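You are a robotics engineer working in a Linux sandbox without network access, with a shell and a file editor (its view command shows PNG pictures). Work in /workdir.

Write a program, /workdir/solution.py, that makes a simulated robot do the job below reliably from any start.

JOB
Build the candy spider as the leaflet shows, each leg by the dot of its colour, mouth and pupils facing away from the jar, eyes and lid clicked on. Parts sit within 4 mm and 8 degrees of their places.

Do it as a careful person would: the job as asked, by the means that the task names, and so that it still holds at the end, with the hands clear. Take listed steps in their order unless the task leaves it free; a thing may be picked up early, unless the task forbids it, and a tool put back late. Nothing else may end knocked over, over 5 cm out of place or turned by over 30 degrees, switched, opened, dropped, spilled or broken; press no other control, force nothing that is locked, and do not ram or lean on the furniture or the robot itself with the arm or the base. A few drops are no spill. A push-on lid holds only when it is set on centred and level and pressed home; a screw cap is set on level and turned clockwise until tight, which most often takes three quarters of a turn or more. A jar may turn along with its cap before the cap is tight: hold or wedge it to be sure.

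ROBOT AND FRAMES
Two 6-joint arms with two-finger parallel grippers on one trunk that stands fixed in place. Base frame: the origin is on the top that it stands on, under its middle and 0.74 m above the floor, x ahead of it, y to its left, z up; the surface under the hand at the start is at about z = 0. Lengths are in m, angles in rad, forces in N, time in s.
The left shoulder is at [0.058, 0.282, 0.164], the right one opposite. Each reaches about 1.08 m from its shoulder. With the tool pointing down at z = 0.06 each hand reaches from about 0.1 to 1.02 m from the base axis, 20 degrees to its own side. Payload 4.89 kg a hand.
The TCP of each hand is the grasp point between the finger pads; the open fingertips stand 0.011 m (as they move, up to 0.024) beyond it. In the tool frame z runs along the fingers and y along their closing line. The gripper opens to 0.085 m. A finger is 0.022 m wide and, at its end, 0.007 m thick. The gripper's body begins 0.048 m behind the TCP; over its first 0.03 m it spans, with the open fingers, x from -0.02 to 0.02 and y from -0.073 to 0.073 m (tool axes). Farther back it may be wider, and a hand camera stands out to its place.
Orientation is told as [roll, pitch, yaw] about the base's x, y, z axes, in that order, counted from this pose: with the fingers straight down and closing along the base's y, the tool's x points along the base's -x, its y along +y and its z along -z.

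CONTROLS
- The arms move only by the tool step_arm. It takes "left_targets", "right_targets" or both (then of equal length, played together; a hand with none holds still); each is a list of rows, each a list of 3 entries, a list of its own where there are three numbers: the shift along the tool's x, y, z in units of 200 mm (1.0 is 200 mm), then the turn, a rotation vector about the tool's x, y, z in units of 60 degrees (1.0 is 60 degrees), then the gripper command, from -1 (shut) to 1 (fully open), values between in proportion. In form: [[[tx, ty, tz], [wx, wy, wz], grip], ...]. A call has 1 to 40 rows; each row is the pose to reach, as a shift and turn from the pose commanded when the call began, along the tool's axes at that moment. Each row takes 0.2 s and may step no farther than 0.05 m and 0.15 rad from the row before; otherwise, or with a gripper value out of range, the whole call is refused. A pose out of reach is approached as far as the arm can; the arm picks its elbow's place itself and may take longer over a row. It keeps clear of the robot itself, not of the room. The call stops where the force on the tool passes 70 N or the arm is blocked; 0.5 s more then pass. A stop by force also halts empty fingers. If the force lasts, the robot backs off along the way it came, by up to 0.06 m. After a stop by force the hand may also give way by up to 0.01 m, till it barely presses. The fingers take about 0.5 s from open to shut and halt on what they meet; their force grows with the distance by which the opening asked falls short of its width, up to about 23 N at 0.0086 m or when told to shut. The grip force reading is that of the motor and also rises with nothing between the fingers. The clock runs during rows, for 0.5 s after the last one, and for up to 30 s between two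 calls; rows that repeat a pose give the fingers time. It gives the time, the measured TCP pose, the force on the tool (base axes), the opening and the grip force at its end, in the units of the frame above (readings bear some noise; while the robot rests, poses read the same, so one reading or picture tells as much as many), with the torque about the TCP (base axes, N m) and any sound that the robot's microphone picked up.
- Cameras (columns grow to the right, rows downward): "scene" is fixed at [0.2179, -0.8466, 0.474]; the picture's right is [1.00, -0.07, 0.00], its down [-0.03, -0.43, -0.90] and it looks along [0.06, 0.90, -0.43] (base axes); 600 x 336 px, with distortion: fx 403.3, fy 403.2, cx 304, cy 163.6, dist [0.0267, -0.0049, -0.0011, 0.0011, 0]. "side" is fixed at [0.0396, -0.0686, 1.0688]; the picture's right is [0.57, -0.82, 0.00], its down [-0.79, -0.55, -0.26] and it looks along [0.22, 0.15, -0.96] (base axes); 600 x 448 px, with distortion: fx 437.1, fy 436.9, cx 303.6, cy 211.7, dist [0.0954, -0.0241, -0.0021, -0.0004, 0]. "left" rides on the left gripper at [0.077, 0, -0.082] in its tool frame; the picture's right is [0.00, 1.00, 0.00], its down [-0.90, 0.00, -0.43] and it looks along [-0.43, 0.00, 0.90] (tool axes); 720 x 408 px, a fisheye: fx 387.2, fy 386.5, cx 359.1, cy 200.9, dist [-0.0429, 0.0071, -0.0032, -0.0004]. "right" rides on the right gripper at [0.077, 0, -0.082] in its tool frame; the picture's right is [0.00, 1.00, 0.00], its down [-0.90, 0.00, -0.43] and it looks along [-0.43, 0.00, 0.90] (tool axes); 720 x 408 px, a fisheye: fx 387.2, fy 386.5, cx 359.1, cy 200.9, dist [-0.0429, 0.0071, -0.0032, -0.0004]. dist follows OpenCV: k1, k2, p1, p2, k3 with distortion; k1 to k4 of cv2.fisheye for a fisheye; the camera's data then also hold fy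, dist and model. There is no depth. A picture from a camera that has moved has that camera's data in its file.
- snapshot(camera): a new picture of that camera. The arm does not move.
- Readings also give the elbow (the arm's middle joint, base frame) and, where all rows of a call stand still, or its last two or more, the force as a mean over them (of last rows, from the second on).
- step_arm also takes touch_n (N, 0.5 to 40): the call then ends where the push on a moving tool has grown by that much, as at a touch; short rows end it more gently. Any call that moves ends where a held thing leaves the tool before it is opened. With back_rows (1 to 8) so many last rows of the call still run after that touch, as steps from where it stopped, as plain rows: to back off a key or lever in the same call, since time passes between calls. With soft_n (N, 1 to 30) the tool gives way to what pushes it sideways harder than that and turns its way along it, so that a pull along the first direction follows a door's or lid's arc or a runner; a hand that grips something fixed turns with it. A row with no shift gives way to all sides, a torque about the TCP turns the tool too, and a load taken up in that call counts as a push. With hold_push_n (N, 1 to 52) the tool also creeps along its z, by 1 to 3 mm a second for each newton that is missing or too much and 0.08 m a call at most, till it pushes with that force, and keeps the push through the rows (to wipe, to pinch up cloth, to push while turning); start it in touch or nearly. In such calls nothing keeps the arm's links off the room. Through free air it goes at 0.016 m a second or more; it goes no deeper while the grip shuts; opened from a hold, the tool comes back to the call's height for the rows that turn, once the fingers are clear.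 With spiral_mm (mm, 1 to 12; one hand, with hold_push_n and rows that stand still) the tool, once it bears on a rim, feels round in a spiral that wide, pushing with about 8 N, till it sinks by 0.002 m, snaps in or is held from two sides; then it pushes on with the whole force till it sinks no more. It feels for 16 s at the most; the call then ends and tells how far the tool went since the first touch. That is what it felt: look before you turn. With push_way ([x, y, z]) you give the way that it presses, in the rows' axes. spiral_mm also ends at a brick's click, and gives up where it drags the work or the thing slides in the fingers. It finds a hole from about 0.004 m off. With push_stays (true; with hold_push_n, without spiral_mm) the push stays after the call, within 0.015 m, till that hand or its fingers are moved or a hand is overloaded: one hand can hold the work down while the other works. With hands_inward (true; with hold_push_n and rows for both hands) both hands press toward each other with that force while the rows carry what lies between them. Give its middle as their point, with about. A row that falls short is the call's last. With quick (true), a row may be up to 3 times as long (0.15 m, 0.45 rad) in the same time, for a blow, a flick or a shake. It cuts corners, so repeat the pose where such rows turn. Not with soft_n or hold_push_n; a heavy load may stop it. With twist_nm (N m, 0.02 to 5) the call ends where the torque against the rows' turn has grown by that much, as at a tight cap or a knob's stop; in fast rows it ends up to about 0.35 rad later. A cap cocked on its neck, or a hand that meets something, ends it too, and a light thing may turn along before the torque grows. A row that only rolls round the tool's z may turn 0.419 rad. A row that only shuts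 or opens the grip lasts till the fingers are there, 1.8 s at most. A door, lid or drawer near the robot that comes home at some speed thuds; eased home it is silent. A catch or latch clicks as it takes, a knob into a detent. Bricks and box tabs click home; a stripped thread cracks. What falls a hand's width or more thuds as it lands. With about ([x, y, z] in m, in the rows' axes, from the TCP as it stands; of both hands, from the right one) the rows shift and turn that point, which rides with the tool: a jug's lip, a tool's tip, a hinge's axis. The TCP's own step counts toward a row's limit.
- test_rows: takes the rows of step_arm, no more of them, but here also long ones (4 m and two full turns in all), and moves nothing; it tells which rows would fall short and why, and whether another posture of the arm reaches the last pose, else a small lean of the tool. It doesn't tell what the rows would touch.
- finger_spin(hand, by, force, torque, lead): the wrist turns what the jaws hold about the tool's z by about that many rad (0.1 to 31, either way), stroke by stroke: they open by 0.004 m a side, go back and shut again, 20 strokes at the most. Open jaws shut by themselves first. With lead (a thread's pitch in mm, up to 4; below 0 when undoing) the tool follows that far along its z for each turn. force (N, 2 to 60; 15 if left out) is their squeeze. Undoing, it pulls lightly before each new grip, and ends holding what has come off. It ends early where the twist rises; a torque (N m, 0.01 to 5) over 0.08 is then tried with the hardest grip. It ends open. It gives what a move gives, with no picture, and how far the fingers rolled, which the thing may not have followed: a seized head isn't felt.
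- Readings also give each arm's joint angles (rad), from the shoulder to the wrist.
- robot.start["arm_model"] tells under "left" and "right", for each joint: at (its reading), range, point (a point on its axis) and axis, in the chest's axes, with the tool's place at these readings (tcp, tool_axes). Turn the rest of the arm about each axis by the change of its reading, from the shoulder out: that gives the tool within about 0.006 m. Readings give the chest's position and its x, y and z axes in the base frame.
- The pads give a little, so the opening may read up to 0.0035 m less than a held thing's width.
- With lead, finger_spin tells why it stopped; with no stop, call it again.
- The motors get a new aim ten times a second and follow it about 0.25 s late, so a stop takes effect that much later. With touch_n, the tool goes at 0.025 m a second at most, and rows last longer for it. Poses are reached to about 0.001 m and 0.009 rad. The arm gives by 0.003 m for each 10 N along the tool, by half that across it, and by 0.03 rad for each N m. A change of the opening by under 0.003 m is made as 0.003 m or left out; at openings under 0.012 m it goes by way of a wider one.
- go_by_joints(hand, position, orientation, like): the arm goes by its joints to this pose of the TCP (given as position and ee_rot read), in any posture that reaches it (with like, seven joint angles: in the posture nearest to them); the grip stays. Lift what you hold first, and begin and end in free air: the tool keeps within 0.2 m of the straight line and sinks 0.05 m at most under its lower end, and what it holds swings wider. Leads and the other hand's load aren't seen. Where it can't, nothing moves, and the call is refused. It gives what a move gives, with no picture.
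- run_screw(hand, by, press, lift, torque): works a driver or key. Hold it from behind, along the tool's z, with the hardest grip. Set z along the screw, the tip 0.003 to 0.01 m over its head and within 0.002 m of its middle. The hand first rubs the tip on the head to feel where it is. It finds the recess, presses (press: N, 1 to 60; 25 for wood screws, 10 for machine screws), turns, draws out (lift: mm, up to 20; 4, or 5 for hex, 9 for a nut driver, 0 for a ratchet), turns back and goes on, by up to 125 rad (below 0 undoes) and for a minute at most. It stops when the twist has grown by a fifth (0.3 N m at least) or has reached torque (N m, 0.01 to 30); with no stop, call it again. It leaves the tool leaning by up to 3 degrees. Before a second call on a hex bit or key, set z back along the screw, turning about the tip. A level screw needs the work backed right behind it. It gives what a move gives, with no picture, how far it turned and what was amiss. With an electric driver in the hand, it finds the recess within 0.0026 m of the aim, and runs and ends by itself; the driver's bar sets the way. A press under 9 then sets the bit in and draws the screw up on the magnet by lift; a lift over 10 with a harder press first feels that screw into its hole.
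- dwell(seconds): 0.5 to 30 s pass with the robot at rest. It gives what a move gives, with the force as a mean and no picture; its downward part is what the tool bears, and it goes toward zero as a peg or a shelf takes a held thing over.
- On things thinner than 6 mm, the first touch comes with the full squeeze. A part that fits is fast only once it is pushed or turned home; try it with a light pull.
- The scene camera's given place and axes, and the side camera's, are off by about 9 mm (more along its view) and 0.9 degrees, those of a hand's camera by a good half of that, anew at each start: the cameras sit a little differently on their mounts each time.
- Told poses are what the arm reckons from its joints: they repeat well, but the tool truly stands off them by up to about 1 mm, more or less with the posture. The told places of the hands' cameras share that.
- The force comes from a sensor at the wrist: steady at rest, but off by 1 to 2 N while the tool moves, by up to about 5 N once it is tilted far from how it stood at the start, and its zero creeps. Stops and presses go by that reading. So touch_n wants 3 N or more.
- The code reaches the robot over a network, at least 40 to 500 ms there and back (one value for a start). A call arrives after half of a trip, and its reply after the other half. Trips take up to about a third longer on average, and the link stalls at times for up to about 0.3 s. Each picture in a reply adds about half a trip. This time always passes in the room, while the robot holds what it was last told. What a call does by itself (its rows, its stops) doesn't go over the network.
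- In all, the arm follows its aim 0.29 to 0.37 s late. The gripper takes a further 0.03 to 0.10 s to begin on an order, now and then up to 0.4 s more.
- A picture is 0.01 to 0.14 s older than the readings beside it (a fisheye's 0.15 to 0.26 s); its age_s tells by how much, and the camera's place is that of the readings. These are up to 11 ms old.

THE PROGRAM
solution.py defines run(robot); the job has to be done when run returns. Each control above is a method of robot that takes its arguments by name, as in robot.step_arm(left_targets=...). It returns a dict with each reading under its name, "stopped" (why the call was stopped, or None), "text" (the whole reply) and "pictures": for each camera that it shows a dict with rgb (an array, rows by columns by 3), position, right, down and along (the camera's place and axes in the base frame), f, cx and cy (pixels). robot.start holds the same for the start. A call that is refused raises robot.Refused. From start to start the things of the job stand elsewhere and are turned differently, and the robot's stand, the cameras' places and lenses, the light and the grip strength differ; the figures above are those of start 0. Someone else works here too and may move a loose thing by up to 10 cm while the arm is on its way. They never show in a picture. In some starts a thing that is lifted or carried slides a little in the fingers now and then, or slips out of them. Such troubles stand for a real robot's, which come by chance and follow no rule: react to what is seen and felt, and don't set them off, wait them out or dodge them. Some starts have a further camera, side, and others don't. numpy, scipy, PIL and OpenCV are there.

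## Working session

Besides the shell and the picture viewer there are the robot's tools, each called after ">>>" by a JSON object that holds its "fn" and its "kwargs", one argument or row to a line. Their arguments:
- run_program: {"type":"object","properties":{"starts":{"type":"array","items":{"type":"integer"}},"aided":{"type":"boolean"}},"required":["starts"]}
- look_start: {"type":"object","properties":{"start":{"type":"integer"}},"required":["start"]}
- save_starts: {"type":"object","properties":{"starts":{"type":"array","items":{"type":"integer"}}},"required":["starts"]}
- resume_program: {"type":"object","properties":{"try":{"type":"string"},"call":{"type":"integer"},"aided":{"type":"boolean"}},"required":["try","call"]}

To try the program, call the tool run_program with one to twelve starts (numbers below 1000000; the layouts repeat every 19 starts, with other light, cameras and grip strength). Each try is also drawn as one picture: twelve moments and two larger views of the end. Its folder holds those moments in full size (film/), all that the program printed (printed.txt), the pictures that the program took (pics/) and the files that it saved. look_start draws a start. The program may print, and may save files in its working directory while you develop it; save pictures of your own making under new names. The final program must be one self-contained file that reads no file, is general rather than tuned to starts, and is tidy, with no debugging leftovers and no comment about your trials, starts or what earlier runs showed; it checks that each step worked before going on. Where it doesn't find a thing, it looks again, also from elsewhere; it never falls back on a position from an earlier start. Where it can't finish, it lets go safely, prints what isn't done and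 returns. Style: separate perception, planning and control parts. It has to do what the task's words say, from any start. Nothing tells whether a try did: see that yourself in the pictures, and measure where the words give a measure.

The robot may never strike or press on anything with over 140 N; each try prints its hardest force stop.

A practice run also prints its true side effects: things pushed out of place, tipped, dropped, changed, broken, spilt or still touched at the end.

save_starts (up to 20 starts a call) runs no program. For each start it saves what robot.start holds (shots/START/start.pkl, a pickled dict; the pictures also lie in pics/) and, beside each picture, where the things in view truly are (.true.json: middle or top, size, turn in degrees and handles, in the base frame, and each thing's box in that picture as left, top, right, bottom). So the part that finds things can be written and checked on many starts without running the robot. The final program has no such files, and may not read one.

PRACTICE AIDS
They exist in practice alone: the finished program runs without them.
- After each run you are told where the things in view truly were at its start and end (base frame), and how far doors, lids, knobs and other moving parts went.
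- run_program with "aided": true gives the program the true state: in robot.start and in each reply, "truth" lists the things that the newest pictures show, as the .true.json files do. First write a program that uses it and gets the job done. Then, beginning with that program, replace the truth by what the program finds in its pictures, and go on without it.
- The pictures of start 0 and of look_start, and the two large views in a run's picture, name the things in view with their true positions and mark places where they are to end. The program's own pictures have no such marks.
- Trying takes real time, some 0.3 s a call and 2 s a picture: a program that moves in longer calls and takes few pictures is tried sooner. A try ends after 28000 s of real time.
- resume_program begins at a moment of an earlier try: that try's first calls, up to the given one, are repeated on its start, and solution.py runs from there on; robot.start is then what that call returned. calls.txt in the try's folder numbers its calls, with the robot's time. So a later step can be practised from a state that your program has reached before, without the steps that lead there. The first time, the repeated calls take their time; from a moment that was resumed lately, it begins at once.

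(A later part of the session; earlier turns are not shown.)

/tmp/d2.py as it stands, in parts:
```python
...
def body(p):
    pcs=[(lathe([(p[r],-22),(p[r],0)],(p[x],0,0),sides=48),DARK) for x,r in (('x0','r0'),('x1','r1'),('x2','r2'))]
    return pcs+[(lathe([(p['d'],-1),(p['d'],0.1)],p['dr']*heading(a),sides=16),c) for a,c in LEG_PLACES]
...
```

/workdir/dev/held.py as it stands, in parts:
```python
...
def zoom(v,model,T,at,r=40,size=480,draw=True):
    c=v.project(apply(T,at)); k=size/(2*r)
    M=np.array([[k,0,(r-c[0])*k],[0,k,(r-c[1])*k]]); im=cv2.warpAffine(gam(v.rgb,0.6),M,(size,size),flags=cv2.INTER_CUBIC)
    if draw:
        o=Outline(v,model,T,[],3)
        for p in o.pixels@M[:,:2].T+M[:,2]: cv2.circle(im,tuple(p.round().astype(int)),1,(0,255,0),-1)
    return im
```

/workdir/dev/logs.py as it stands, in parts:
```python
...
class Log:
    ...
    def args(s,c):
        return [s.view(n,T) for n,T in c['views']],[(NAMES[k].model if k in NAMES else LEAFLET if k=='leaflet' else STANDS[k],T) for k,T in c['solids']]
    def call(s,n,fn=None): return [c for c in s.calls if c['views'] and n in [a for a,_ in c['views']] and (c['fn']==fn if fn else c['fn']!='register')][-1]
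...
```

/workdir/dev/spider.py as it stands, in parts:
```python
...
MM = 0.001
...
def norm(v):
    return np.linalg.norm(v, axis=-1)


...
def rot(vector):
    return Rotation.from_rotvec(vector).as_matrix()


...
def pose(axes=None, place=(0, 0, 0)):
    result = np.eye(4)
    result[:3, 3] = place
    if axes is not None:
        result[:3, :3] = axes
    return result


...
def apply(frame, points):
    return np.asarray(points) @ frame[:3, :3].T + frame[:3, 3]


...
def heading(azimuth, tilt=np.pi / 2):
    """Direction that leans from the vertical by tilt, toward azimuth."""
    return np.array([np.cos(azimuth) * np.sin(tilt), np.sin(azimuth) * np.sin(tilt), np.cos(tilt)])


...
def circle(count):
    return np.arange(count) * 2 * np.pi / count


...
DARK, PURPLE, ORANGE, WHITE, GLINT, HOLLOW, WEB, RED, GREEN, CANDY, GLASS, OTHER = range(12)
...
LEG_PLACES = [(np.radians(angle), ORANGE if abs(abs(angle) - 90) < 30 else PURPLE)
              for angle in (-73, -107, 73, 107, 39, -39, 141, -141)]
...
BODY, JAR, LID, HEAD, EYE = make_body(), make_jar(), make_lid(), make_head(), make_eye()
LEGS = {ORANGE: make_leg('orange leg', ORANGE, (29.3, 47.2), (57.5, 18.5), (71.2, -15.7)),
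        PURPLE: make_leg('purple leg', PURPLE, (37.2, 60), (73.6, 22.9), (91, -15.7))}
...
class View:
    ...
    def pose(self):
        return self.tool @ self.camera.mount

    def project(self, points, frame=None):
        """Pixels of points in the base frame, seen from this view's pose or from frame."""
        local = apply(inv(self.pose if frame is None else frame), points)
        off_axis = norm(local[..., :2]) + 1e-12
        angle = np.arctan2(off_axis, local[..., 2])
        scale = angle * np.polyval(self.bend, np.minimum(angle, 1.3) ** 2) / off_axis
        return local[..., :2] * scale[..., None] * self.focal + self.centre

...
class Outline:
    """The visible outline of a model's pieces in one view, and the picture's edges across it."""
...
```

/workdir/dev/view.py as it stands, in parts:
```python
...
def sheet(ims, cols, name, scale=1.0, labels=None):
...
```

```bash
cd /workdir && cat runs/017_start1/trace.txt | sed 's/  */ /g'
```

```text
start LOOK tip [ 0.45 1.42 10.31] rot [-0.42 0.54 -1.58] hold [29.98 0.32 57.69] body [353.98 -9.35 28.72] 0.16
cal err [ 0.67 -0.23 0.31] tip [0.41 0.57 4.31] F [ 0.45 -0.56 0.4 ] T [ 0.08 -0.06 0.03]
cal err [ 0.68 -0.52 0.41] tip [0.7 0.5 8.41] F [ 0.24 -0.91 -0.2 ] T [ 0.08 -0.12 0. ]
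cal err [ 0.17 -0.53 0.21] tip [0.55 0. 4.21] F [ 0.18 -0.79 0.1 ] T [ 0.07 -0.1 0. ]
cal err [-0.02 -0.52 0.11] tip [ 0.49 -0.17 8.11] F [ 0.18 -0.79 -0.2 ] T [ 0.05 -0.09 0.01]
===== 0 0
hover err [-0.14 -0.03 0.01] tip [-0.01 -0.14 3.01] F [ 0.49 -0.78 0. ] T [ 0.1 -0.08 0.01]
hover LOOK tip [-0.29 0.02 2.97] rot [-0.11 0.54 -1.54] hold [29.92 0.41 57.75] body [354.07 -9.67 28.73] 0.17
hover err [-0.07 0.58 -0.03] tip [-0.57 0.1 1.97] F [ 0.49 -0.78 0.3 ] T [ 0.1 -0.08 0.02]
z0 err [ 0.03 0.37 -0.23] tip [-0.35 0.14 -0.23] F [ 0.59 -0.81 -0.2 ] T [ 0.12 -0.08 0.02]
z-1 err [ 0.03 0.37 -0.33] tip [-0.35 0.13 -1.33] F [ 0.46 -0.56 -0.1 ] T [ 0.1 -0.07 0.02]
z-2 err [-0.07 0.67 -0.03] tip [-0.95 0.13 -1.91] F [-0.59 -0.55 0.7 ] T [ 0.16 -0.05 0.02]
z-3 err [0.03 1.07 0.37] tip [-1.3 0.34 -2.51] F [-0.75 -0.39 1.3 ] T [ 0.2 -0.01 0.02]
z-5 err [0.23 0.77 0.47] tip [-1.38 0.44 -4.23] F [-2.86 -0.79 1. ] T [ 0.19 -0.05 0.03]
z-8 err [-0.07 1.17 -0.03] tip [-1.42 0.26 -7.91] F [-0.66 -0.42 0.4 ] T [ 0.14 -0.07 0.03]
z-11 err [-0.17 1.07 -0.33] tip [ -1.35 0.13 -11.21] F [-1.13 -0.59 1. ] T [ 0.13 -0.04 0.01]
z-13 err [-0.07 0.77 -0.43] tip [ -1.24 0.13 -13.22] F [-2.24 -0.46 1. ] T [0.25 0.03 0. ]
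z-14 err [-0.07 1.07 -0.23] tip [ -1.31 0.22 -14.11] F [-0.78 -0.49 0.5 ] T [ 0.16 -0.02 0.02]
z-15 err [-0.07 0.87 -0.03] tip [ -1.41 0.23 -14.79] F [-2.43 -0.4 1.2 ] T [ 0.23 -0.02 0.03]
down LOOK tip [ -1.44 -0.31 -14.43] rot [-0.17 1.19 -1.15] hold [30.27 0.25 57.4 ] body [354.32 -9.2 28.73] 0.12
up err [-0.07 -0.03 0.07] tip [-0.04 -0.62 5.43] F [ 0.33 -0.63 -0.3 ] T [ 0.09 -0.07 0.02]
===== -0.6 0
hover err [-0.83 0.28 0.23] tip [-1.11 -0.71 3.23] F [ 0.4 -0.75 -0.1 ] T [ 0.09 -0.09 0.02]
hover LOOK tip [-1.93 -0.18 3.1 ] rot [-0.14 0.83 -1.93] hold [30.19 0.41 57.52] body [354.13 -10.19 28.73] 0.32
hover err [-0.17 0.11 0. ] tip [-0.76 -0.13 2. ] F [ 0.36 -0.53 0.2 ] T [ 0.07 -0.05 0.02]
z0 err [-0.27 0.31 -0.1 ] tip [-0.97 -0.17 -0.1 ] F [ 0.52 -0.69 0.3 ] T [ 0.1 -0.07 0. ]
z-1 err [-0.27 0.21 -0.2 ] tip [-0.88 -0.2 -1.2 ] F [ 0.42 -0.66 0.4 ] T [ 0.08 -0.06 0.01]
z-2 err [-0.27 0.31 -0.3 ] tip [-1.11 -0.17 -2.24] F [-0.34 -0.42 1. ] T [ 0.08 -0.06 0.02]
z-3 err [-0.07 0.51 -0.3 ] tip [-1.39 0.08 -3.18] F [-0.47 -0.48 0.7 ] T [ 0.13 -0.06 0.02]
z-5 err [-0.07 0.61 -0.4 ] tip [-1.33 0.11 -5.34] F [-0.2 -0.98 0.4 ] T [ 0.09 -0.12 0.02]
z-8 err [-0.17 0.71 -0.2 ] tip [-1.45 0.04 -8.14] F [ 0.36 -0.53 0.5 ] T [ 0.09 -0.05 0. ]
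z-11 err [-0.07 0.61 -0.3 ] tip [ -1.32 0.1 -11.24] F [ 0.51 -0.05 0.1 ] T [ 0.11 -0.02 0.02]
z-13 err [-0.07 0.81 -0.2 ] tip [ -1.37 0.16 -13.2 ] F [ 0.26 -0.5 0.3 ] T [ 0.11 -0.06 0. ]
z-14 err [ 0.03 0.81 -0.6 ] tip [ -1.34 0.25 -14.6 ] F [ 0.55 -0.59 0.3 ] T [ 0.13 -0.05 0.01]
z-15 err [ 0.03 0.91 -0.6 ] tip [ -1.43 0.28 -15.6 ] F [ 0.39 -0.75 0.2 ] T [ 0.09 -0.09 0.01]
down LOOK tip [ -1.39 -0.32 -15.55] rot [-0.29 0.98 -1.56] hold [30.23 0.27 57.54] body [354.51 -9.95 28.66] 0.3
up err [-0.27 0.51 0. ] tip [-1.14 -0.69 5.05] F [ 0.04 -0.22 0.1 ] T [ 0.01 -0.01 -0.02]
===== 0.6 0
hover err [-0.08 0.75 -0.25] tip [-0.14 0.14 2.75] F [ 0.29 -0.41 0.2 ] T [ 0.04 -0.03 0.01]
hover LOOK tip [0.02 0.62 2.61] rot [-0.05 0.69 -1.73] hold [30.02 0.41 57.68] body [354.25 -10.15 28.66] 0.33
hover err [-0.48 0.43 -0.39] tip [ 0.04 -0.33 1.61] F [ 0.17 -0.79 0.5 ] T [ 0.04 -0.09 0.01]
z0 err [-0.58 0.43 -0.29] tip [ 0.02 -0.43 -0.29] F [ 0.23 -0.6 0.2 ] T [ 0.05 -0.04 0.01]
z-1 err [-0.68 0.63 0.01] tip [-0.35 -0.46 -0.93] F [-0.18 -0.57 0.7 ] T [ 0.09 -0.06 0.03]
z-2 err [-0.68 0.73 0.11] tip [-0.58 -0.43 -1.77] F [-0.72 -0.61 1.6 ] T [ 0.18 -0.06 0.02]
z-3 err [-0.58 0.43 0.81] tip [-0.62 -0.28 -1.92] F [-2.3 -0.64 2.5 ] T [ 0.29 -0.01 0.01]
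z-5 err [-0.58 1.03 -0.09] tip [-1.19 -0.1 -4.82] F [-2.87 -0.47 1.4 ] T [0.31 0. 0.03]
z-8 err [-0.38 1.13 0.41] tip [-1.22 0.12 -7.32] F [-3.47 -0.38 1.19] T [ 0.27 -0.01 0.05]
z-11 err [-0.58 0.83 0.81] tip [-0.99 -0.17 -9.92] F [-3.22 -0.25 1.39] T [0.33 0.01 0.04]
z-13 err [-0.28 1.03 0.31] tip [ -1.09 0.18 -12.42] F [-3.26 -0.03 1.59] T [0.3 0.05 0.03]
z-14 err [-0.38 0.93 0.51] tip [ -1.02 0.05 -13.22] F [-3.22 -0.25 1.49] T [0.29 0.04 0.04]
z-15 err [-0.18 0.73 0.41] tip [ -0.77 0.18 -14.32] F [-3.16 -0.06 1.49] T [0.28 0.05 0.03]
down LOOK tip [ -1.2 -0.19 -14.17] rot [-0.04 1.4 -1.28] hold [30.2 0.3 57.6] body [354.57 -10.27 28.6 ] 0.27
up err [-0.38 0.03 -0.59] tip [-0.06 -0.7 4.59] F [ 0.14 -0.57 -0.4 ] T [ 0.04 -0.08 0. ]
===== -1.2 0
hover err [-0.43 -0.1 -0.52] tip [-1.23 -0.44 2.48] F [ 0.42 -0.66 0.2 ] T [ 0.1 -0.07 0. ]
hover LOOK tip [-2.17 -0.12 2.48] rot [ 0.03 1.01 -1.98] hold [30.28 0.38 57.5 ] body [354.35 -11.24 28.68] 0.7
hover err [-0.21 -0.31 -0.72] tip [-0.97 -0.29 1.28] F [ 0.39 -0.75 0.3 ] T [ 0.09 -0.08 0.02]
z0 err [-0.31 -0.11 -0.82] tip [-1.19 -0.33 -0.82] F [ 0.42 -0.66 0.2 ] T [ 0.08 -0.06 0.02]
z-1 err [-0.31 -0.11 0.18] tip [-1.19 -0.33 -0.82] F [ 0.35 -0.53 0.3 ] T [ 0.07 -0.04 0.02]
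z-2 err [-0.31 -0.21 -0.02] tip [-1.09 -0.36 -2.02] F [ 0.52 -1.01 0.3 ] T [ 0.13 -0.1 0.01]
z-3 err [-0.31 0.09 0.08] tip [-1.52 -0.26 -2.86] F [ 0.42 -0.34 0.5 ] T [ 0.12 -0.03 0.01]
z-5 err [-0.21 -0.01 -0.02] tip [-1.39 -0.2 -4.96] F [ 0.7 -0.43 0.6 ] T [ 0.14 -0.03 0.02]
z-8 err [-0.11 -0.01 -0.12] tip [-1.21 -0.1 -8.12] F [ 0.17 -0.79 1. ] T [ 0.08 -0.09 0.01]
z-11 err [-0.21 -0.11 -0.22] tip [ -1.14 -0.23 -11.22] F [ 0.04 -0.54 0.9 ] T [ 0.08 -0.07 0. ]
z-13 err [-0.11 0.09 -0.42] tip [ -1.3 -0.07 -13.42] F [ 0.61 -0.72 0.8 ] T [ 0.13 -0.07 0.01]
z-14 err [-0.01 0.19 -0.32] tip [ -1.37 0.05 -14.32] F [ 0.38 -0.44 0.7 ] T [ 0.1 -0.05 0.01]
z-15 err [-0.21 -0.01 -0.62] tip [ -1.24 -0.2 -15.62] F [ 0.48 -0.47 0.9 ] T [ 0.1 -0.05 0.02]
down LOOK tip [ -1.4 -0.23 -15.39] rot [-0.09 1.06 -1.72] hold [30.39 0.28 57.31] body [354.28 -11.31 28.64] 0.69
up err [-0.11 -0.21 -0.62] tip [-1.2 -0.2 4.62] F [ 0.8 -0.46 -0.4 ] T [ 0.13 -0.02 0. ]
===== 0 0.7
hover err [ 0.38 0.37 -0.48] tip [-0.24 1.18 2.52] F [ 0.04 -0.54 0.1 ] T [ 0.04 -0.08 0.02]
hover LOOK tip [0.07 1.23 2.24] rot [-0.14 0.96 -2.13] hold [30.16 0.36 57.59] body [354.26 -11.26 28.63] 0.7
hover err [-0.27 -0.2 -0.46] tip [0.11 0.38 1.54] F [ 0.23 -0.6 0.1 ] T [ 0.06 -0.08 0.03]
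z0 err [-0.27 -0. -0.56] tip [-0.08 0.44 -0.56] F [ 0.54 -0.59 0.5 ] T [ 0.11 -0.05 0.02]
z-1 err [ 0.03 -0. -0.36] tip [-0.13 0.73 -1.3 ] F [-0.18 -0.57 0.7 ] T [ 0.1 -0.08 0.01]
z-2 err [-0.17 0.3 0.24] tip [-0.55 0.63 -1.67] F [-0.94 -0.64 1.2 ] T [ 0.14 -0.08 0.02]
z-3 err [-0.37 0.5 0.74] tip [-0.8 0.5 -2.17] F [-0.52 -1.3 2.2 ] T [ 0.21 -0.05 0.04]
z-5 err [-0.67 0.7 -0.46] tip [-1.08 0.27 -5.37] F [-0.75 -0.71 1. ] T [0.18 0.02 0.02]
z-8 err [-0.37 0.2 0.44] tip [-0.86 0.41 -7.31] F [-2.81 -0.57 1.5 ] T [0.24 0. 0.04]
z-11 err [0.03 0.5 0.24] tip [ -1.03 0.54 -10.52] F [-2.91 -2.22 1.6 ] T [0.25 0.08 0.08]
z-13 err [-0.37 0.6 0.04] tip [ -1.17 0.53 -12.75] F [-2.77 -0.79 1.7 ] T [0.26 0.06 0.04]
z-14 err [-0.47 0.9 -0.06] tip [ -1.2 0.52 -13.97] F [-0.82 -0.58 1. ] T [0.19 0.03 0.01]
z-15 err [-0.27 0.3 0.04] tip [ -0.78 0.53 -14.78] F [-2.31 -0.31 0.8 ] T [0.25 0.01 0.04]
down LOOK tip [ -1.3 0.21 -14.56] rot [-0.01 1.4 -1.61] hold [30.38 0.3 57.37] body [354.67 -11.42 28.63] 0.65
up err [ 0.13 -0.3 -0.36] tip [-0.13 0.4 4.83] F [ 0.96 -0.62 0.2 ] T [ 0.16 -0.02 0.01]
===== 0 -0.7
hover err [ 0.11 0.25 -0.47] tip [-0.21 -0.52 2.53] F [ 0.77 -0.56 0.5 ] T [ 0.14 -0.03 0.02]
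hover LOOK tip [-0.89 -0.54 2.42] rot [-0.11 1.17 -2.47] hold [30.36 0.37 57.5 ] body [354.71 -12.11 28.61] 1.03
hover err [-0.13 -0.2 -0.58] tip [ 0.15 -0.88 1.42] F [ 0.73 -0.34 0.5 ] T [0.13 0. 0.04]
z0 err [-0.13 -0.1 -0.58] tip [ 0.06 -0.85 -0.58] F [ 0.67 -0.53 0.8 ] T [ 0.12 -0.02 0.02]
z-1 err [-0.13 -0.1 0.32] tip [-0.08 -0.85 -0.62] F [ 1.23 -0.72 3.2 ] T [ 0.16 -0.01 0.03]
z-2 err [-0.23 0.6 0.02] tip [-1.06 -0.72 -1.79] F [-0.44 -0.38 2.2 ] T [ 0.24 -0.04 0.03]
z-3 err [-0.13 0.3 0.82] tip [-0.96 -0.57 -1.9 ] F [-1.71 -0.39 2.9 ] T [0.37 0.01 0.03]
z-5 err [0.07 0.8 0.12] tip [-1.3 -0.23 -4.63] F [-2.09 0.05 1.5 ] T [ 0.28 -0.02 0.03]
z-8 err [0.07 0.8 0.32] tip [-1.37 -0.23 -7.4 ] F [-2.72 0.05 1.5 ] T [ 0.38 -0.02 0.03]
z-11 err [0.07 0.7 0.72] tip [-1.41 -0.33 -9.94] F [-3.1 0.17 2. ] T [ 0.39 -0.03 0.01]
z-13 err [ 0.37 0.6 -0.18] tip [ -1.22 -0.08 -12.84] F [-3.26 0.33 1.7 ] T [0.36 0. 0.02]
z-14 err [0.17 0.4 0.42] tip [ -0.95 -0.26 -13.3 ] F [-3.07 0.26 1.4 ] T [0.36 0.03 0.01]
z-15 err [0.17 0.7 0.62] tip [ -1.23 -0.17 -14.1 ] F [-3.1 0.17 1.9 ] T [0.36 0.01 0.02]
down LOOK tip [ -1.38 -0.19 -13.95] rot [ 0.06 1.88 -1.86] hold [30.55 0.28 57.34] body [354.63 -12.04 28.59] 1.03
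up err [ 0.17 -0.3 -0.78] tip [ 0.2 -0.64 4.37] F [ 0.63 -0.31 -0.2 ] T [0.13 0. 0.03]
===== -1.8 0
hover err [ 0.51 -0. -0.63] tip [-1.64 0.48 2.37] F [ 0.98 -0.53 0.4 ] T [ 0.16 -0.03 0.02]
hover LOOK tip [-2.87 0.96 2.5 ] rot [-0.18 1.4 -2.82] hold [30.61 0.39 57.26] body [354.48 -13.31 28.55] 1.25
hover err [-0.33 0.12 -0.3 ] tip [-2.01 -0.27 1.7 ] F [ 0.82 -0.38 0.1 ] T [ 0.12 -0.01 0.03]
z0 err [-0.33 0.12 -0.6 ] tip [-2.01 -0.28 -0.6 ] F [ 0.44 -0.57 0. ] T [ 0.08 -0.06 0.03]
z-1 err [-0.23 -0.08 -0.5 ] tip [-1.79 -0.24 -1.5 ] F [ 0.6 -0.41 0.5 ] T [ 0.1 -0.03 0.03]
z-2 err [-0.23 -0.18 -0.4 ] tip [-1.69 -0.28 -2.4 ] F [ 1.01 -0.44 0.4 ] T [ 0.11 -0.05 0.02]
z-3 err [-0.13 -0.18 -0.3 ] tip [-1.66 -0.18 -3.3 ] F [ 1.11 -0.47 0.6 ] T [ 0.1 -0.06 0.02]
z-5 err [-0.13 -0.28 -0.4 ] tip [-1.57 -0.22 -5.4 ] F [ 1.24 -0.72 0.6 ] T [ 0.18 -0.04 0.03]
z-8 err [ 0.07 -0.18 -0.1 ] tip [-1.6 0. -8.1] F [ 0.76 -0.88 0.6 ] T [ 0.11 -0.08 0.03]
z-11 err [-0.13 -0.18 -0. ] tip [ -1.66 -0.19 -11. ] F [ 1.01 -0.76 0. ] T [ 0.19 -0.09 0. ]
z-13 err [-0.13 -0.08 -0.4 ] tip [ -1.75 -0.16 -13.4 ] F [ 0.73 -0.34 0.5 ] T [ 0.12 -0.04 0.02]
z-14 err [-0.23 -0.18 -0.3 ] tip [ -1.68 -0.29 -14.3 ] F [ 0.79 -0.47 0.1 ] T [ 0.16 -0.05 0.02]
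z-15 err [ 0.07 -0.08 -0. ] tip [ -1.69 0.03 -15. ] F [ 0.79 -0.47 0.8 ] T [ 0.15 -0.03 0.01]
down LOOK tip [ -1.74 -0.08 -14.97] rot [ 0.12 1.48 -2.17] hold [30.7 0.33 57.18] body [354.57 -13.23 28.61] 1.28
up err [-0.03 -0.28 -0.3 ] tip [-1.6 -0.24 4.73] F [ 0.76 -0.57 0.4 ] T [ 0.14 -0.04 0. ]
===== 1.2 0
hover err [ 0.09 -0.12 -0.37] tip [1.34 0.05 2.63] F [ 0.44 -0.57 0.5 ] T [ 0.1 -0.04 0.01]
hover LOOK tip [1.3 0.17 2.55] rot [-0.2 1.45 -2.72] hold [30.57 0.34 57.29] body [354.46 -13.45 28.58] 1.27
hover err [-0.01 -0.04 -0.45] tip [ 1.24 -0.02 1.55] F [ 0.35 -0.54 0.8 ] T [ 0.1 -0.05 0.01]
z0 err [ 0.29 0.16 -0.55] tip [ 1.14 0.32 -0.55] F [ 0.95 -0.63 0.8 ] T [ 0.16 -0.01 0.01]
z-1 err [0.29 0.16 0.35] tip [ 1. 0.33 -0.59] F [ 1.36 -0.98 3.2 ] T [0.18 0.02 0.01]
z-2 err [0.49 0.16 1.35] tip [ 0.92 0.52 -0.53] F [ 1.8 -1.54 6. ] T [0.21 0.06 0.03]
down LOOK tip [ 1.22 0.32 -0.63] rot [-0.07 1.66 -2.55] hold [30.51 0.36 57.39] body [354.65 -13.15 28.56] 1.26
up err [ 0.09 0.06 -0.15] tip [ 1.48 -0.09 4.75] F [ 0.82 -0.38 0.1 ] T [ 0.13 -0.01 0. ]
rim err [-0.28 0.37 -0.45] tip [ 3.57 -0.15 2.55] F [ 0.48 -0.47 0.5 ] T [ 0.08 -0.01 0.03]
stopped in row 4 (right hand): the force on the tool changed by as much as was asked; the commanded pose now lies on the row's line, as far along as the tool got
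rim err [0.02 0.46 5.25] tip [ 3.42 0.17 -0.69] F [ 0.76 -0.88 1.3 ] T [ 0.18 -0.05 0.04]
time: 630.7
left_position: [0.4964, -0.0981, 0.1861]
left_ee_rot: [-0.504, -0.499, -2.571]
left_ft_force: [1.4, 1.6, 0.9]
left_torque: [-0.13, 0.13, 0.17]
left_grip_width: 0.0852
left_gripper_force: 0.1
left_joint angles: [0.599, 0.887, 0.0, 0.681, 0.899, 1.372, -2.171]
left_elbow: [0.3281, 0.2293, 0.433]
right_position: [0.376, -0.0821, 0.0993]
right_ee_rot: [0.007, -0.002, -1.276]
right_ft_force: [-0.6, -1.0, 1.3]
right_torque: [0.18, -0.05, 0.04]
right_grip_width: 0.012
right_gripper_force: 30.7
right_joint angles: [0.527, 0.086, 0.0, 2.164, 2.257, 1.574, 1.803]
right_elbow: [0.0879, -0.396, 0.587]
right joints allow a turn about the tool's z of: [1.222, -4.712]
chest position: [0.0, 0.0001, 0.1642]
chest axes: [[1.0, 0.0, 0.0], [0.0, 1.0, 0.0], [0.0, 0.0, 1.0]]
stopped in row 4 (right hand): the force on the tool changed by as much as was asked; the commanded pose now lies on the row's line, as far along as the tool got
after err [ 0.14 -0.59 -0.09] tip [ 0.75 -0.06 3.85] F [ 0.6 -0.73 0.1 ] T [ 0.13 -0.06 0.03]
after err [ 0.18 -0.73 0.15] tip [ 0.75 -0.06 8.15] F [ 0.82 -0.69 0.1 ] T [ 0.13 -0.06 0.01]
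after err [ 0.08 -0.93 0.45] tip [ 0.91 -0.22 4.45] F [ 0.79 -0.47 0.1 ] T [ 0.13 -0.03 0.02]
after err [ 0.38 -0.73 0.25] tip [0.81 0.13 8.25] F [ 1.2 -0.5 -0.6] T [ 0.18 -0.01 -0.01]
```

```bash
cd /workdir && ./py - <<'EOF'
from logs import *
from held import zoom
G=Log('015_start1'); ims=[]
for n in (213,236):
    c=G.call(n,'refit'); V,S=G.args(c); body=[T for m,T in S if m is BODY.model][0]
    for v in V:
        at=np.array([0,0,-0.008]); r=45; size=720
        im=zoom(v,LEGS[ORANGE].model,c['out'],at,r=r,size=size)
        cc=v.project(apply(c['out'],at)); k=size/(2*r)
        for az,_ in LEG_PLACES:
            sq=apply(body@pose(rot(Z*az),0.038*heading(az)),np.array([[-4,-4,0],[4,-4,0],[4,4,0],[-4,4,0]])*MM)
            for p in (v.project(sq)-cc+r)*k: cv2.circle(im,tuple(p.round().astype(int)),2,(255,0,0),-1)
        o=Outline(v,BODY.model,body,[],3)
        for p in (o.pixels-cc+r)*k: cv2.circle(im,tuple(p.round().astype(int)),1,(0,255,255),-1)
        ims.append(im)
sheet(ims,2,'o')
EOF
```

```text
(no output)
```

View /workdir/v/o.png

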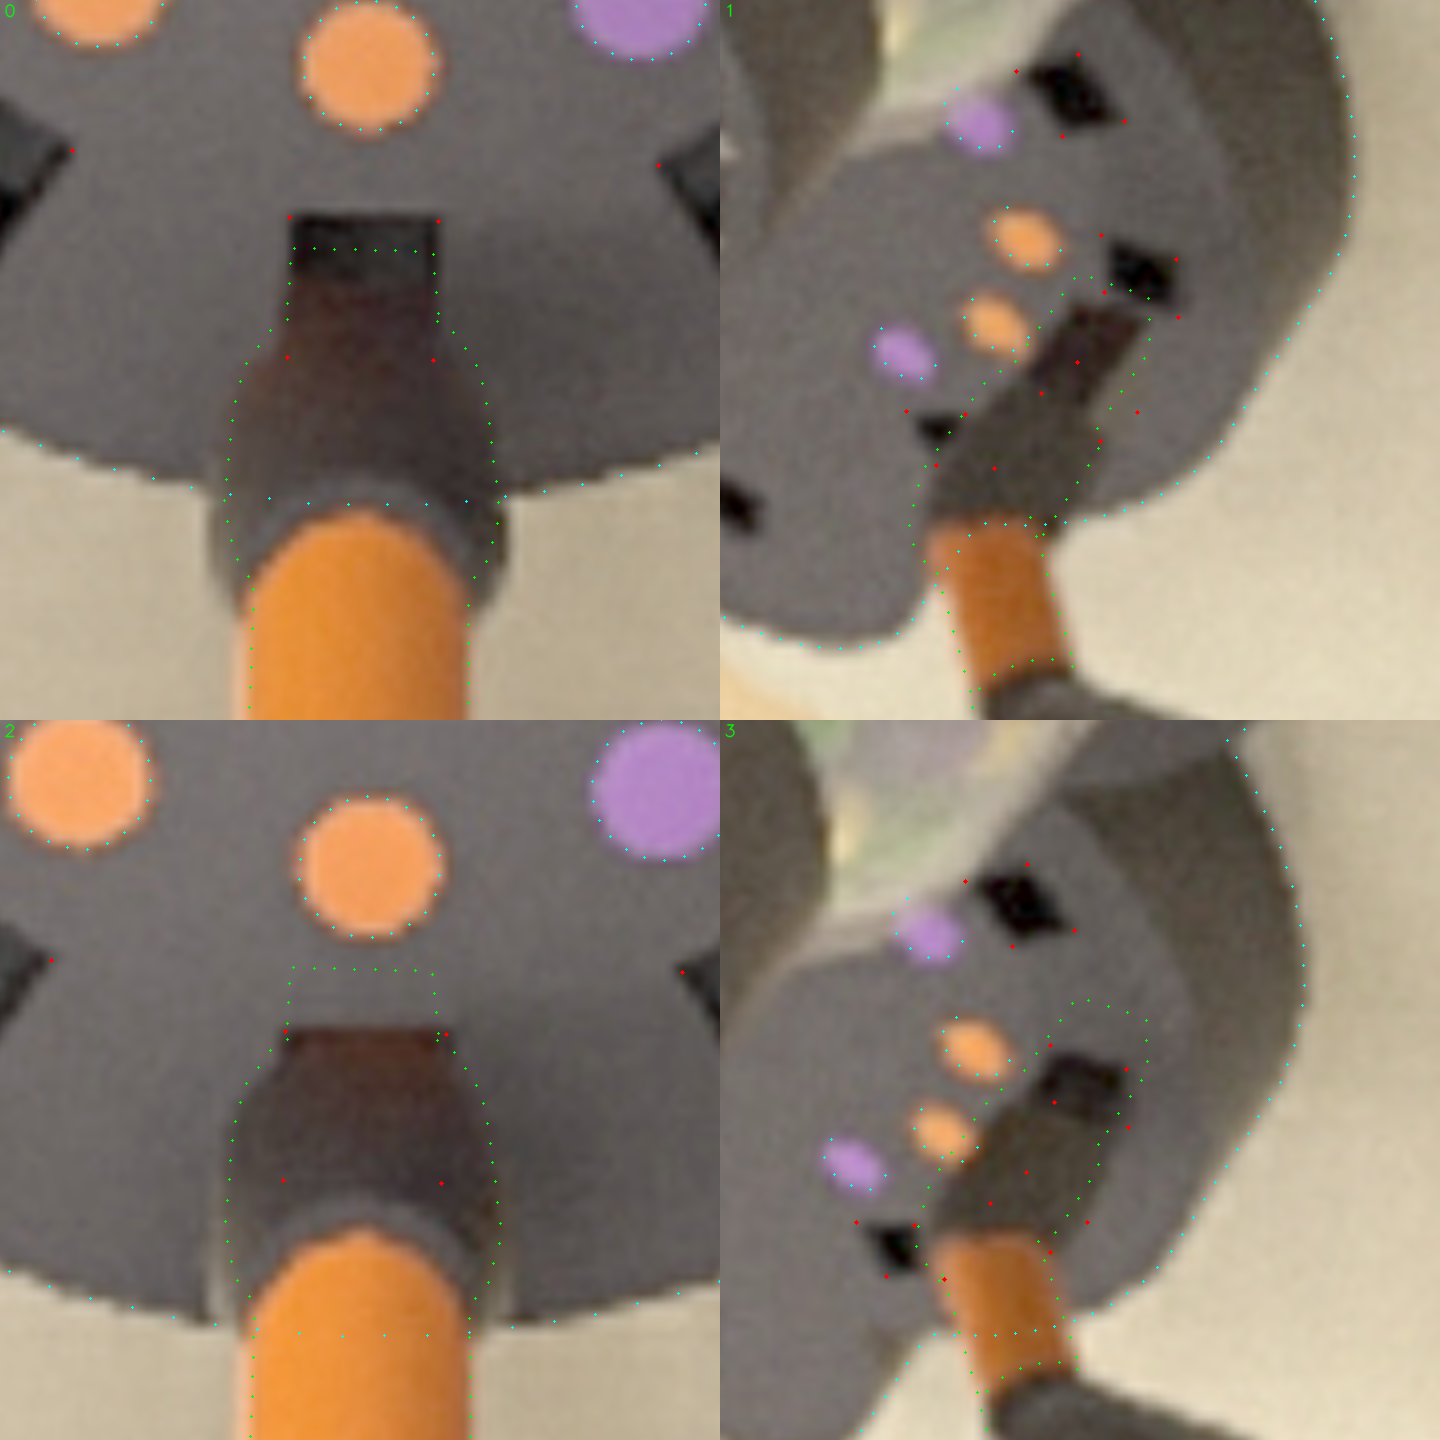

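```bash
cd /workdir && sed -n 36,171p runs/015_start1/trace.txt | grep -v "^    #" | cut -c1-190; grep -v "^    #" runs/015_start3/trace.txt | cut -c1-190 | sed -n 8,30p
```

```text
== jar (call 53, 56s)
  locate jar [56, 58, 61] at [ 0.5149 -0.2905  0.0444] tilt 0 s0.44 ERR [0.9 0.5 0.4] yaw -75.3 tilt 0.1/0 1.2s
  choose jar of 12: right pt [0.    0.    0.044] cl [ 0.87 -0.5   0.  ] po [ 0.  0. -1.] open 0.082 goal [ 0.432 -0.01   0.012] tilt 0 0.1s
  confirm [65] d [ 0.  -0.4  0.1] s0.45 ERR [0.9 0.1 0.4] yaw -75.3 tilt 0.2/0
!!! jar: the jar left the fingers
== jar (call 73, 80s)
  locate jar [76, 78, 80] at [ 0.5086 -0.2574  0.0428] tilt 38 s0.33 ERR [-3.4 18.6 -1.2] yaw 159.5 tilt 38.1/0 1.5s
  locate jar [92, 94, 85] at [ 0.5132 -0.2753  0.0436] tilt 0 s0.49 ERR [ 1.2  0.7 -0.4] yaw 24.4 tilt 0.0/0 0.9s
  locate jar [100, 102, 104] at [ 0.5127 -0.2755  0.0445] tilt 0 s0.43 ERR [0.7 0.5 0.5] yaw -70.0 tilt 0.0/0 1.2s
  choose jar of 12: right pt [0.    0.    0.044] cl [0.87 0.5  0.  ] po [ 0.  0. -1.] open 0.082 goal [ 0.432 -0.01   0.012] tilt 0 0.1s
  confirm [107] d [ 0.  -0.2  0. ] s0.52 ERR [0.7 0.2 0.6] yaw -70.0 tilt 0.1/0
  register d [0.3 0.5 0.1] r 0.09 s0.86 n262 others [array([0.6, 0.6, 0. ])] ERR [-0.2  0.8  0.4] yaw 0.1 tilt 0.1/0
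  refit jar [122, 123] d [-0.6 -0.1  1.1] r [ 0.5 -0.  -0.2] s0.47 n[173, 126] ERR [-1.   1.2  1.7] yaw -69.2 tilt 0.4/0
  misfit [-1.3 -0.7  4.2] origin [-1.4 -0.5  4.2] 0.4deg
  register d [-0.1 -0.2  0.1] r 0.02 s0.85 n256 others [array([0.5, 0.4, 0.1])] ERR [-0.3  0.6  0.5] yaw 0.1 tilt 0.2/0
  refit jar [128, 129] d [-1.1 -0.1  0. ] r [-0.2 -2.  -0.6] s0.47 n[171, 124] ERR [-1.5  0.2  2.3] yaw -70.3 tilt 2.0/0
  misfit [-0.6 -0.6 -0.4] origin [ 0.6 -0.8 -0.4] 1.8deg
  register d [0.  0.2 0.1] r -0.07 s0.85 n256 others [array([0.5, 0.6, 0.1])] ERR [-0.3  0.8  0.6] yaw 0.0 tilt 0.3/0
  refit jar [134, 135] d [-1.4  0.4  0.4] r [-0.3 -2.3  0.9] s0.55 n[171, 127] ERR [-3.   0.7  2.4] yaw -69.0 tilt 2.3/2
  misfit [-1.1 -0.   0.5] origin [ 0.2 -0.5  0.5] 2.0deg
  register d [ 0.  -0.   0.1] r -0.03 s0.88 n259 others [array([0.6, 0.6, 0. ])] ERR [-0.3  0.7  0.7] yaw -0.0 tilt 0.3/0
  refit jar [137, 138] d [ 0.  -0.  -0.1] r [ 0.1 -0.1  0.6] s0.57 n[171, 125] ERR [-3.1  1.   2.7] yaw -68.4 tilt 0.5/4
  misfit [-0.1  0.3 -0.2] origin [-0.1  0.5 -0.2] 0.3deg
  lower short 2.8 1.3s
  register d [-0.1  0.2  0.1] r 0.04 s0.86 n254 others [array([0.5, 0.8, 0.1])] ERR [-0.4  0.9  0.8] yaw 0.0 tilt 0.3/0
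  refit jar [141, 142] d [-0.1 -0.   0.2] r [0.  0.6 1. ] s0.50 n[134, 86] ERR [-2.8  1.4  2.9] yaw -67.9 tilt 0.4/4
  misfit [-0.7 -0.6  2.9] origin [-1.  -0.3  2.9] 0.6deg
  register d [-0.6 -0.7  0. ] r -0.09 s0.76 n249 others [array([-1. , -0.5, -0. ])] ERR [-1.   0.2  0.7] yaw -0.1 tilt 0.1/0
  refit jar [145, 146] d [-1.6  0.4 -1.8] r [-0.7  1.7  0.7] s0.57 n[101, 198] ERR [-2.9 -0.1  1.9] yaw -67.2 tilt 2.1/0
  misfit [-2.3 -0.2  1.1] origin [-3.7 -0.5  1.1] 2.2deg
== lid (call 146, 153s)
  locate lid [150, 152, 154] at [ 0.3388 -0.4147  0.0139] tilt 0 s0.71 ERR [ 0.8  0.3 -0.1] yaw -164.7 tilt 0.2/0 0.6s
  choose lid of 12: right pt [0.    0.    0.008] cl [ 0.97 -0.26  0.  ] po [ 0.  0. -1.] open 0.070 goal [ 0.43 -0.01  0.08] tilt 2 0.0s
  confirm [158] d [-0.2 -0.4  0.7] s0.78 ERR [ 0.6 -0.1  0.6] yaw -164.7 tilt 0.1/0
  register d [0.7 0.5 0. ] r 0.09 s0.86 n267 others [array([-0.3,  0.6,  0. ])] ERR [-0.3  0.7  0.8] yaw 0.0 tilt 0.1/0
  refit lid [167, 168] d [-0.1  0.1 -0.3] r [ 0.1 -0.9  0.1] s0.56 n[145, 46] ERR [-0.4  0.3  0.8] yaw -164.2 tilt 1.2/2
  misfit [-0.6 -0.5  3.8] origin [-0.5 -0.5  3.8] 1.0deg
  register d [-0.   0.2  0.1] r -0.00 s0.84 n269 others [array([-0.3,  0.5,  0.1])] ERR [-0.4  0.8  0.8] yaw 0.0 tilt 0.1/0
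  refit lid [170, 171] d [ 0.1 -0.  -0.2] r [ 0.3 -0.6  0.3] s0.58 n[145, 46] ERR [-0.4  0.7  0.8] yaw -163.9 tilt 1.6/3
  misfit [ 0.5 -0.1 -0.2] origin [ 0.5 -0.1 -0.2] 0.8deg
  lower short 0.5 1.2s
  register d [-0.1 -0.2  0.1] r 0.02 s0.85 n271 others [array([-0.5,  0.5,  0. ])] ERR [-0.4  0.7  0.9] yaw 0.1 tilt 0.1/0
  refit lid [177, 178] d [-0.1 -0.   0.2] r [-0.3  0.5  0.4] s0.63 n[145, 43] ERR [-0.7  0.8  0.7] yaw -163.5 tilt 2.4/3
  misfit [0.2 0.1 0.6] origin [0.1 0.1 0.6] 0.4deg
  register d [ 0.9 -0.4 -0.1] r -0.06 s0.78 n179 others [array([ 0.4, -0. , -0.1])] ERR [0.5 0.2 0.9] yaw -0.0 tilt 0.3/0
  refit lid [181, 182] d [ 0.2  0.1 -0.9] r [ 0.3 -1.6 -0.2] s0.71 n[63, 136] ERR [0.1 0.4 1. ] yaw -163.7 tilt 0.6/0
  misfit [ 0.4  0.3 -0.2] origin [ 0.6  0.2 -0.2] 1.4deg
== jar (call 51, 55s)
  locate jar [54, 56, 58] at [ 0.4155 -0.4421  0.0442] tilt 0 s0.46 ERR [ 0.5 -0.1  0.2] yaw 70.7 tilt 0.2/0 1.1s
  choose jar of 12: right pt [0.    0.    0.044] cl [0.87 0.5  0.  ] po [ 0.  0. -1.] open 0.082 goal [ 0.382 -0.06   0.012] tilt 0 0.1s
  confirm [63] d [ 1.1  0.1 -0.2] s0.40 ERR [ 1.6  0.  -0. ] yaw 70.7 tilt 0.2/0
  register d [0.3 0.2 0. ] r -0.11 s0.83 n256 others [array([1.8, 0.9, 0. ])] ERR [0.7 0.3 0.3] yaw -0.1 tilt 0.1/0
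  refit jar [79, 80] d [-3.6 -0.1 -1.9] r [-0.4  0.6  0.4] s0.37 n[173, 91] ERR [-3.7 -0.  -0.9] yaw 66.1 tilt 0.6/57
  misfit [-3.9 -0.3  1.8] origin [-4.1 -0.6  1.8] 0.7deg
  register d [-0.1 -0.1  0. ] r 0.01 s0.84 n231 others [array([1.7, 1. , 0. ])] ERR [0.6 0.3 0.3] yaw -0.1 tilt 0.1/0
  refit jar [85, 86] d [-2.7 -0.7 -0.1] r [ 1.8  0.5 -1. ] s0.41 n[181, 88] ERR [-7.2 -0.4 -1. ] yaw 65.1 tilt 1.9/57
  misfit [-3.3 -0.5 -0.2] origin [-3.6  0.6 -0.2] 1.8deg
  register d [0.2 0.1 0. ] r 0.01 s0.84 n206 others [array([1.8, 1. , 0. ])] ERR [0.8 0.4 0.3] yaw -0.1 tilt 0.1/0
  refit jar [91, 92] d [-2.8  0.8  1.6] r [-0.7  2.6 -0.4] s0.40 n[188, 81] ERR [-9.1 -0.2  1.1] yaw 64.6 tilt 2.7/57
  misfit [-2.4  0.5  1.7] origin [-4.2  0.3  1.7] 2.8deg
  register d [-0.   0.1  0. ] r -0.04 s0.85 n206 others [array([1.8, 1.2, 0. ])] ERR [0.8 0.5 0.4] yaw -0.1 tilt 0.2/0
  refit jar [97, 98] d [-2.6 -0.2  1. ] r [0.3 1.6 0.2] s0.39 n[191, 79] ERR [-12.    0.1   1. ] yaw 64.4 tilt 1.6/60
  misfit [-3.2 -0.2  1.5] origin [-4.3  0.   1.5] 1.7deg
  lower short 12.5 0.9s
  register d [ 0.  -0.4  0. ] r 0.12 s0.85 n195 others [array([1.7, 0.8, 0. ])] ERR [0.8 0.2 0.4] yaw 0.0 tilt 0.2/0
  refit jar [104, 105] d [ 2.6  0.6 -0.6] r [ 2.9  0.8 -0. ] s0.39 n[136, 53] ERR [-9.4  0.3  0.4] yaw 64.6 tilt 3.3/62
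  misfit [ 2.4  0.2 11.9] origin [ 2.1  2.3 12. ] 3.2deg
  register d [-0.1  0.3  0. ] r -0.05 s0.83 n185 others [array([1.5, 1.1, 0. ])] ERR [0.7 0.5 0.4] yaw -0.0 tilt 0.2/0
  refit jar [107, 108] d [ 0.1 -0.1 -0. ] r [0.3 0.1 1.1] s0.36 n[184, 90] ERR [-9.5  0.5 -0. ] yaw 65.7 tilt 3.1/62
  misfit [3.3 0.1 3.6] origin [2.7 2.  3.7] 3.0deg
```

```bash
cd /workdir && ./py - <<'EOF'
from logs import *
from held import zoom
ims=[]
for run,n in (('015_start1',122),('015_start1',145),('015_start3',79)):
    G=Log(run)
    c=G.call(n,'refit'); V,S=G.args(c)
    for v in V:
        r=int(0.062*387/norm(v.pose[:3,3]-apply(c['start'],JAR.model.middle)))
        ims.append(zoom(v,JAR.model,c['start'],JAR.model.middle,r=r,size=520))
sheet([ims[i] for i in (0,2,4,1,3,5)],3,'o')
EOF
```

```text
(no output)
```

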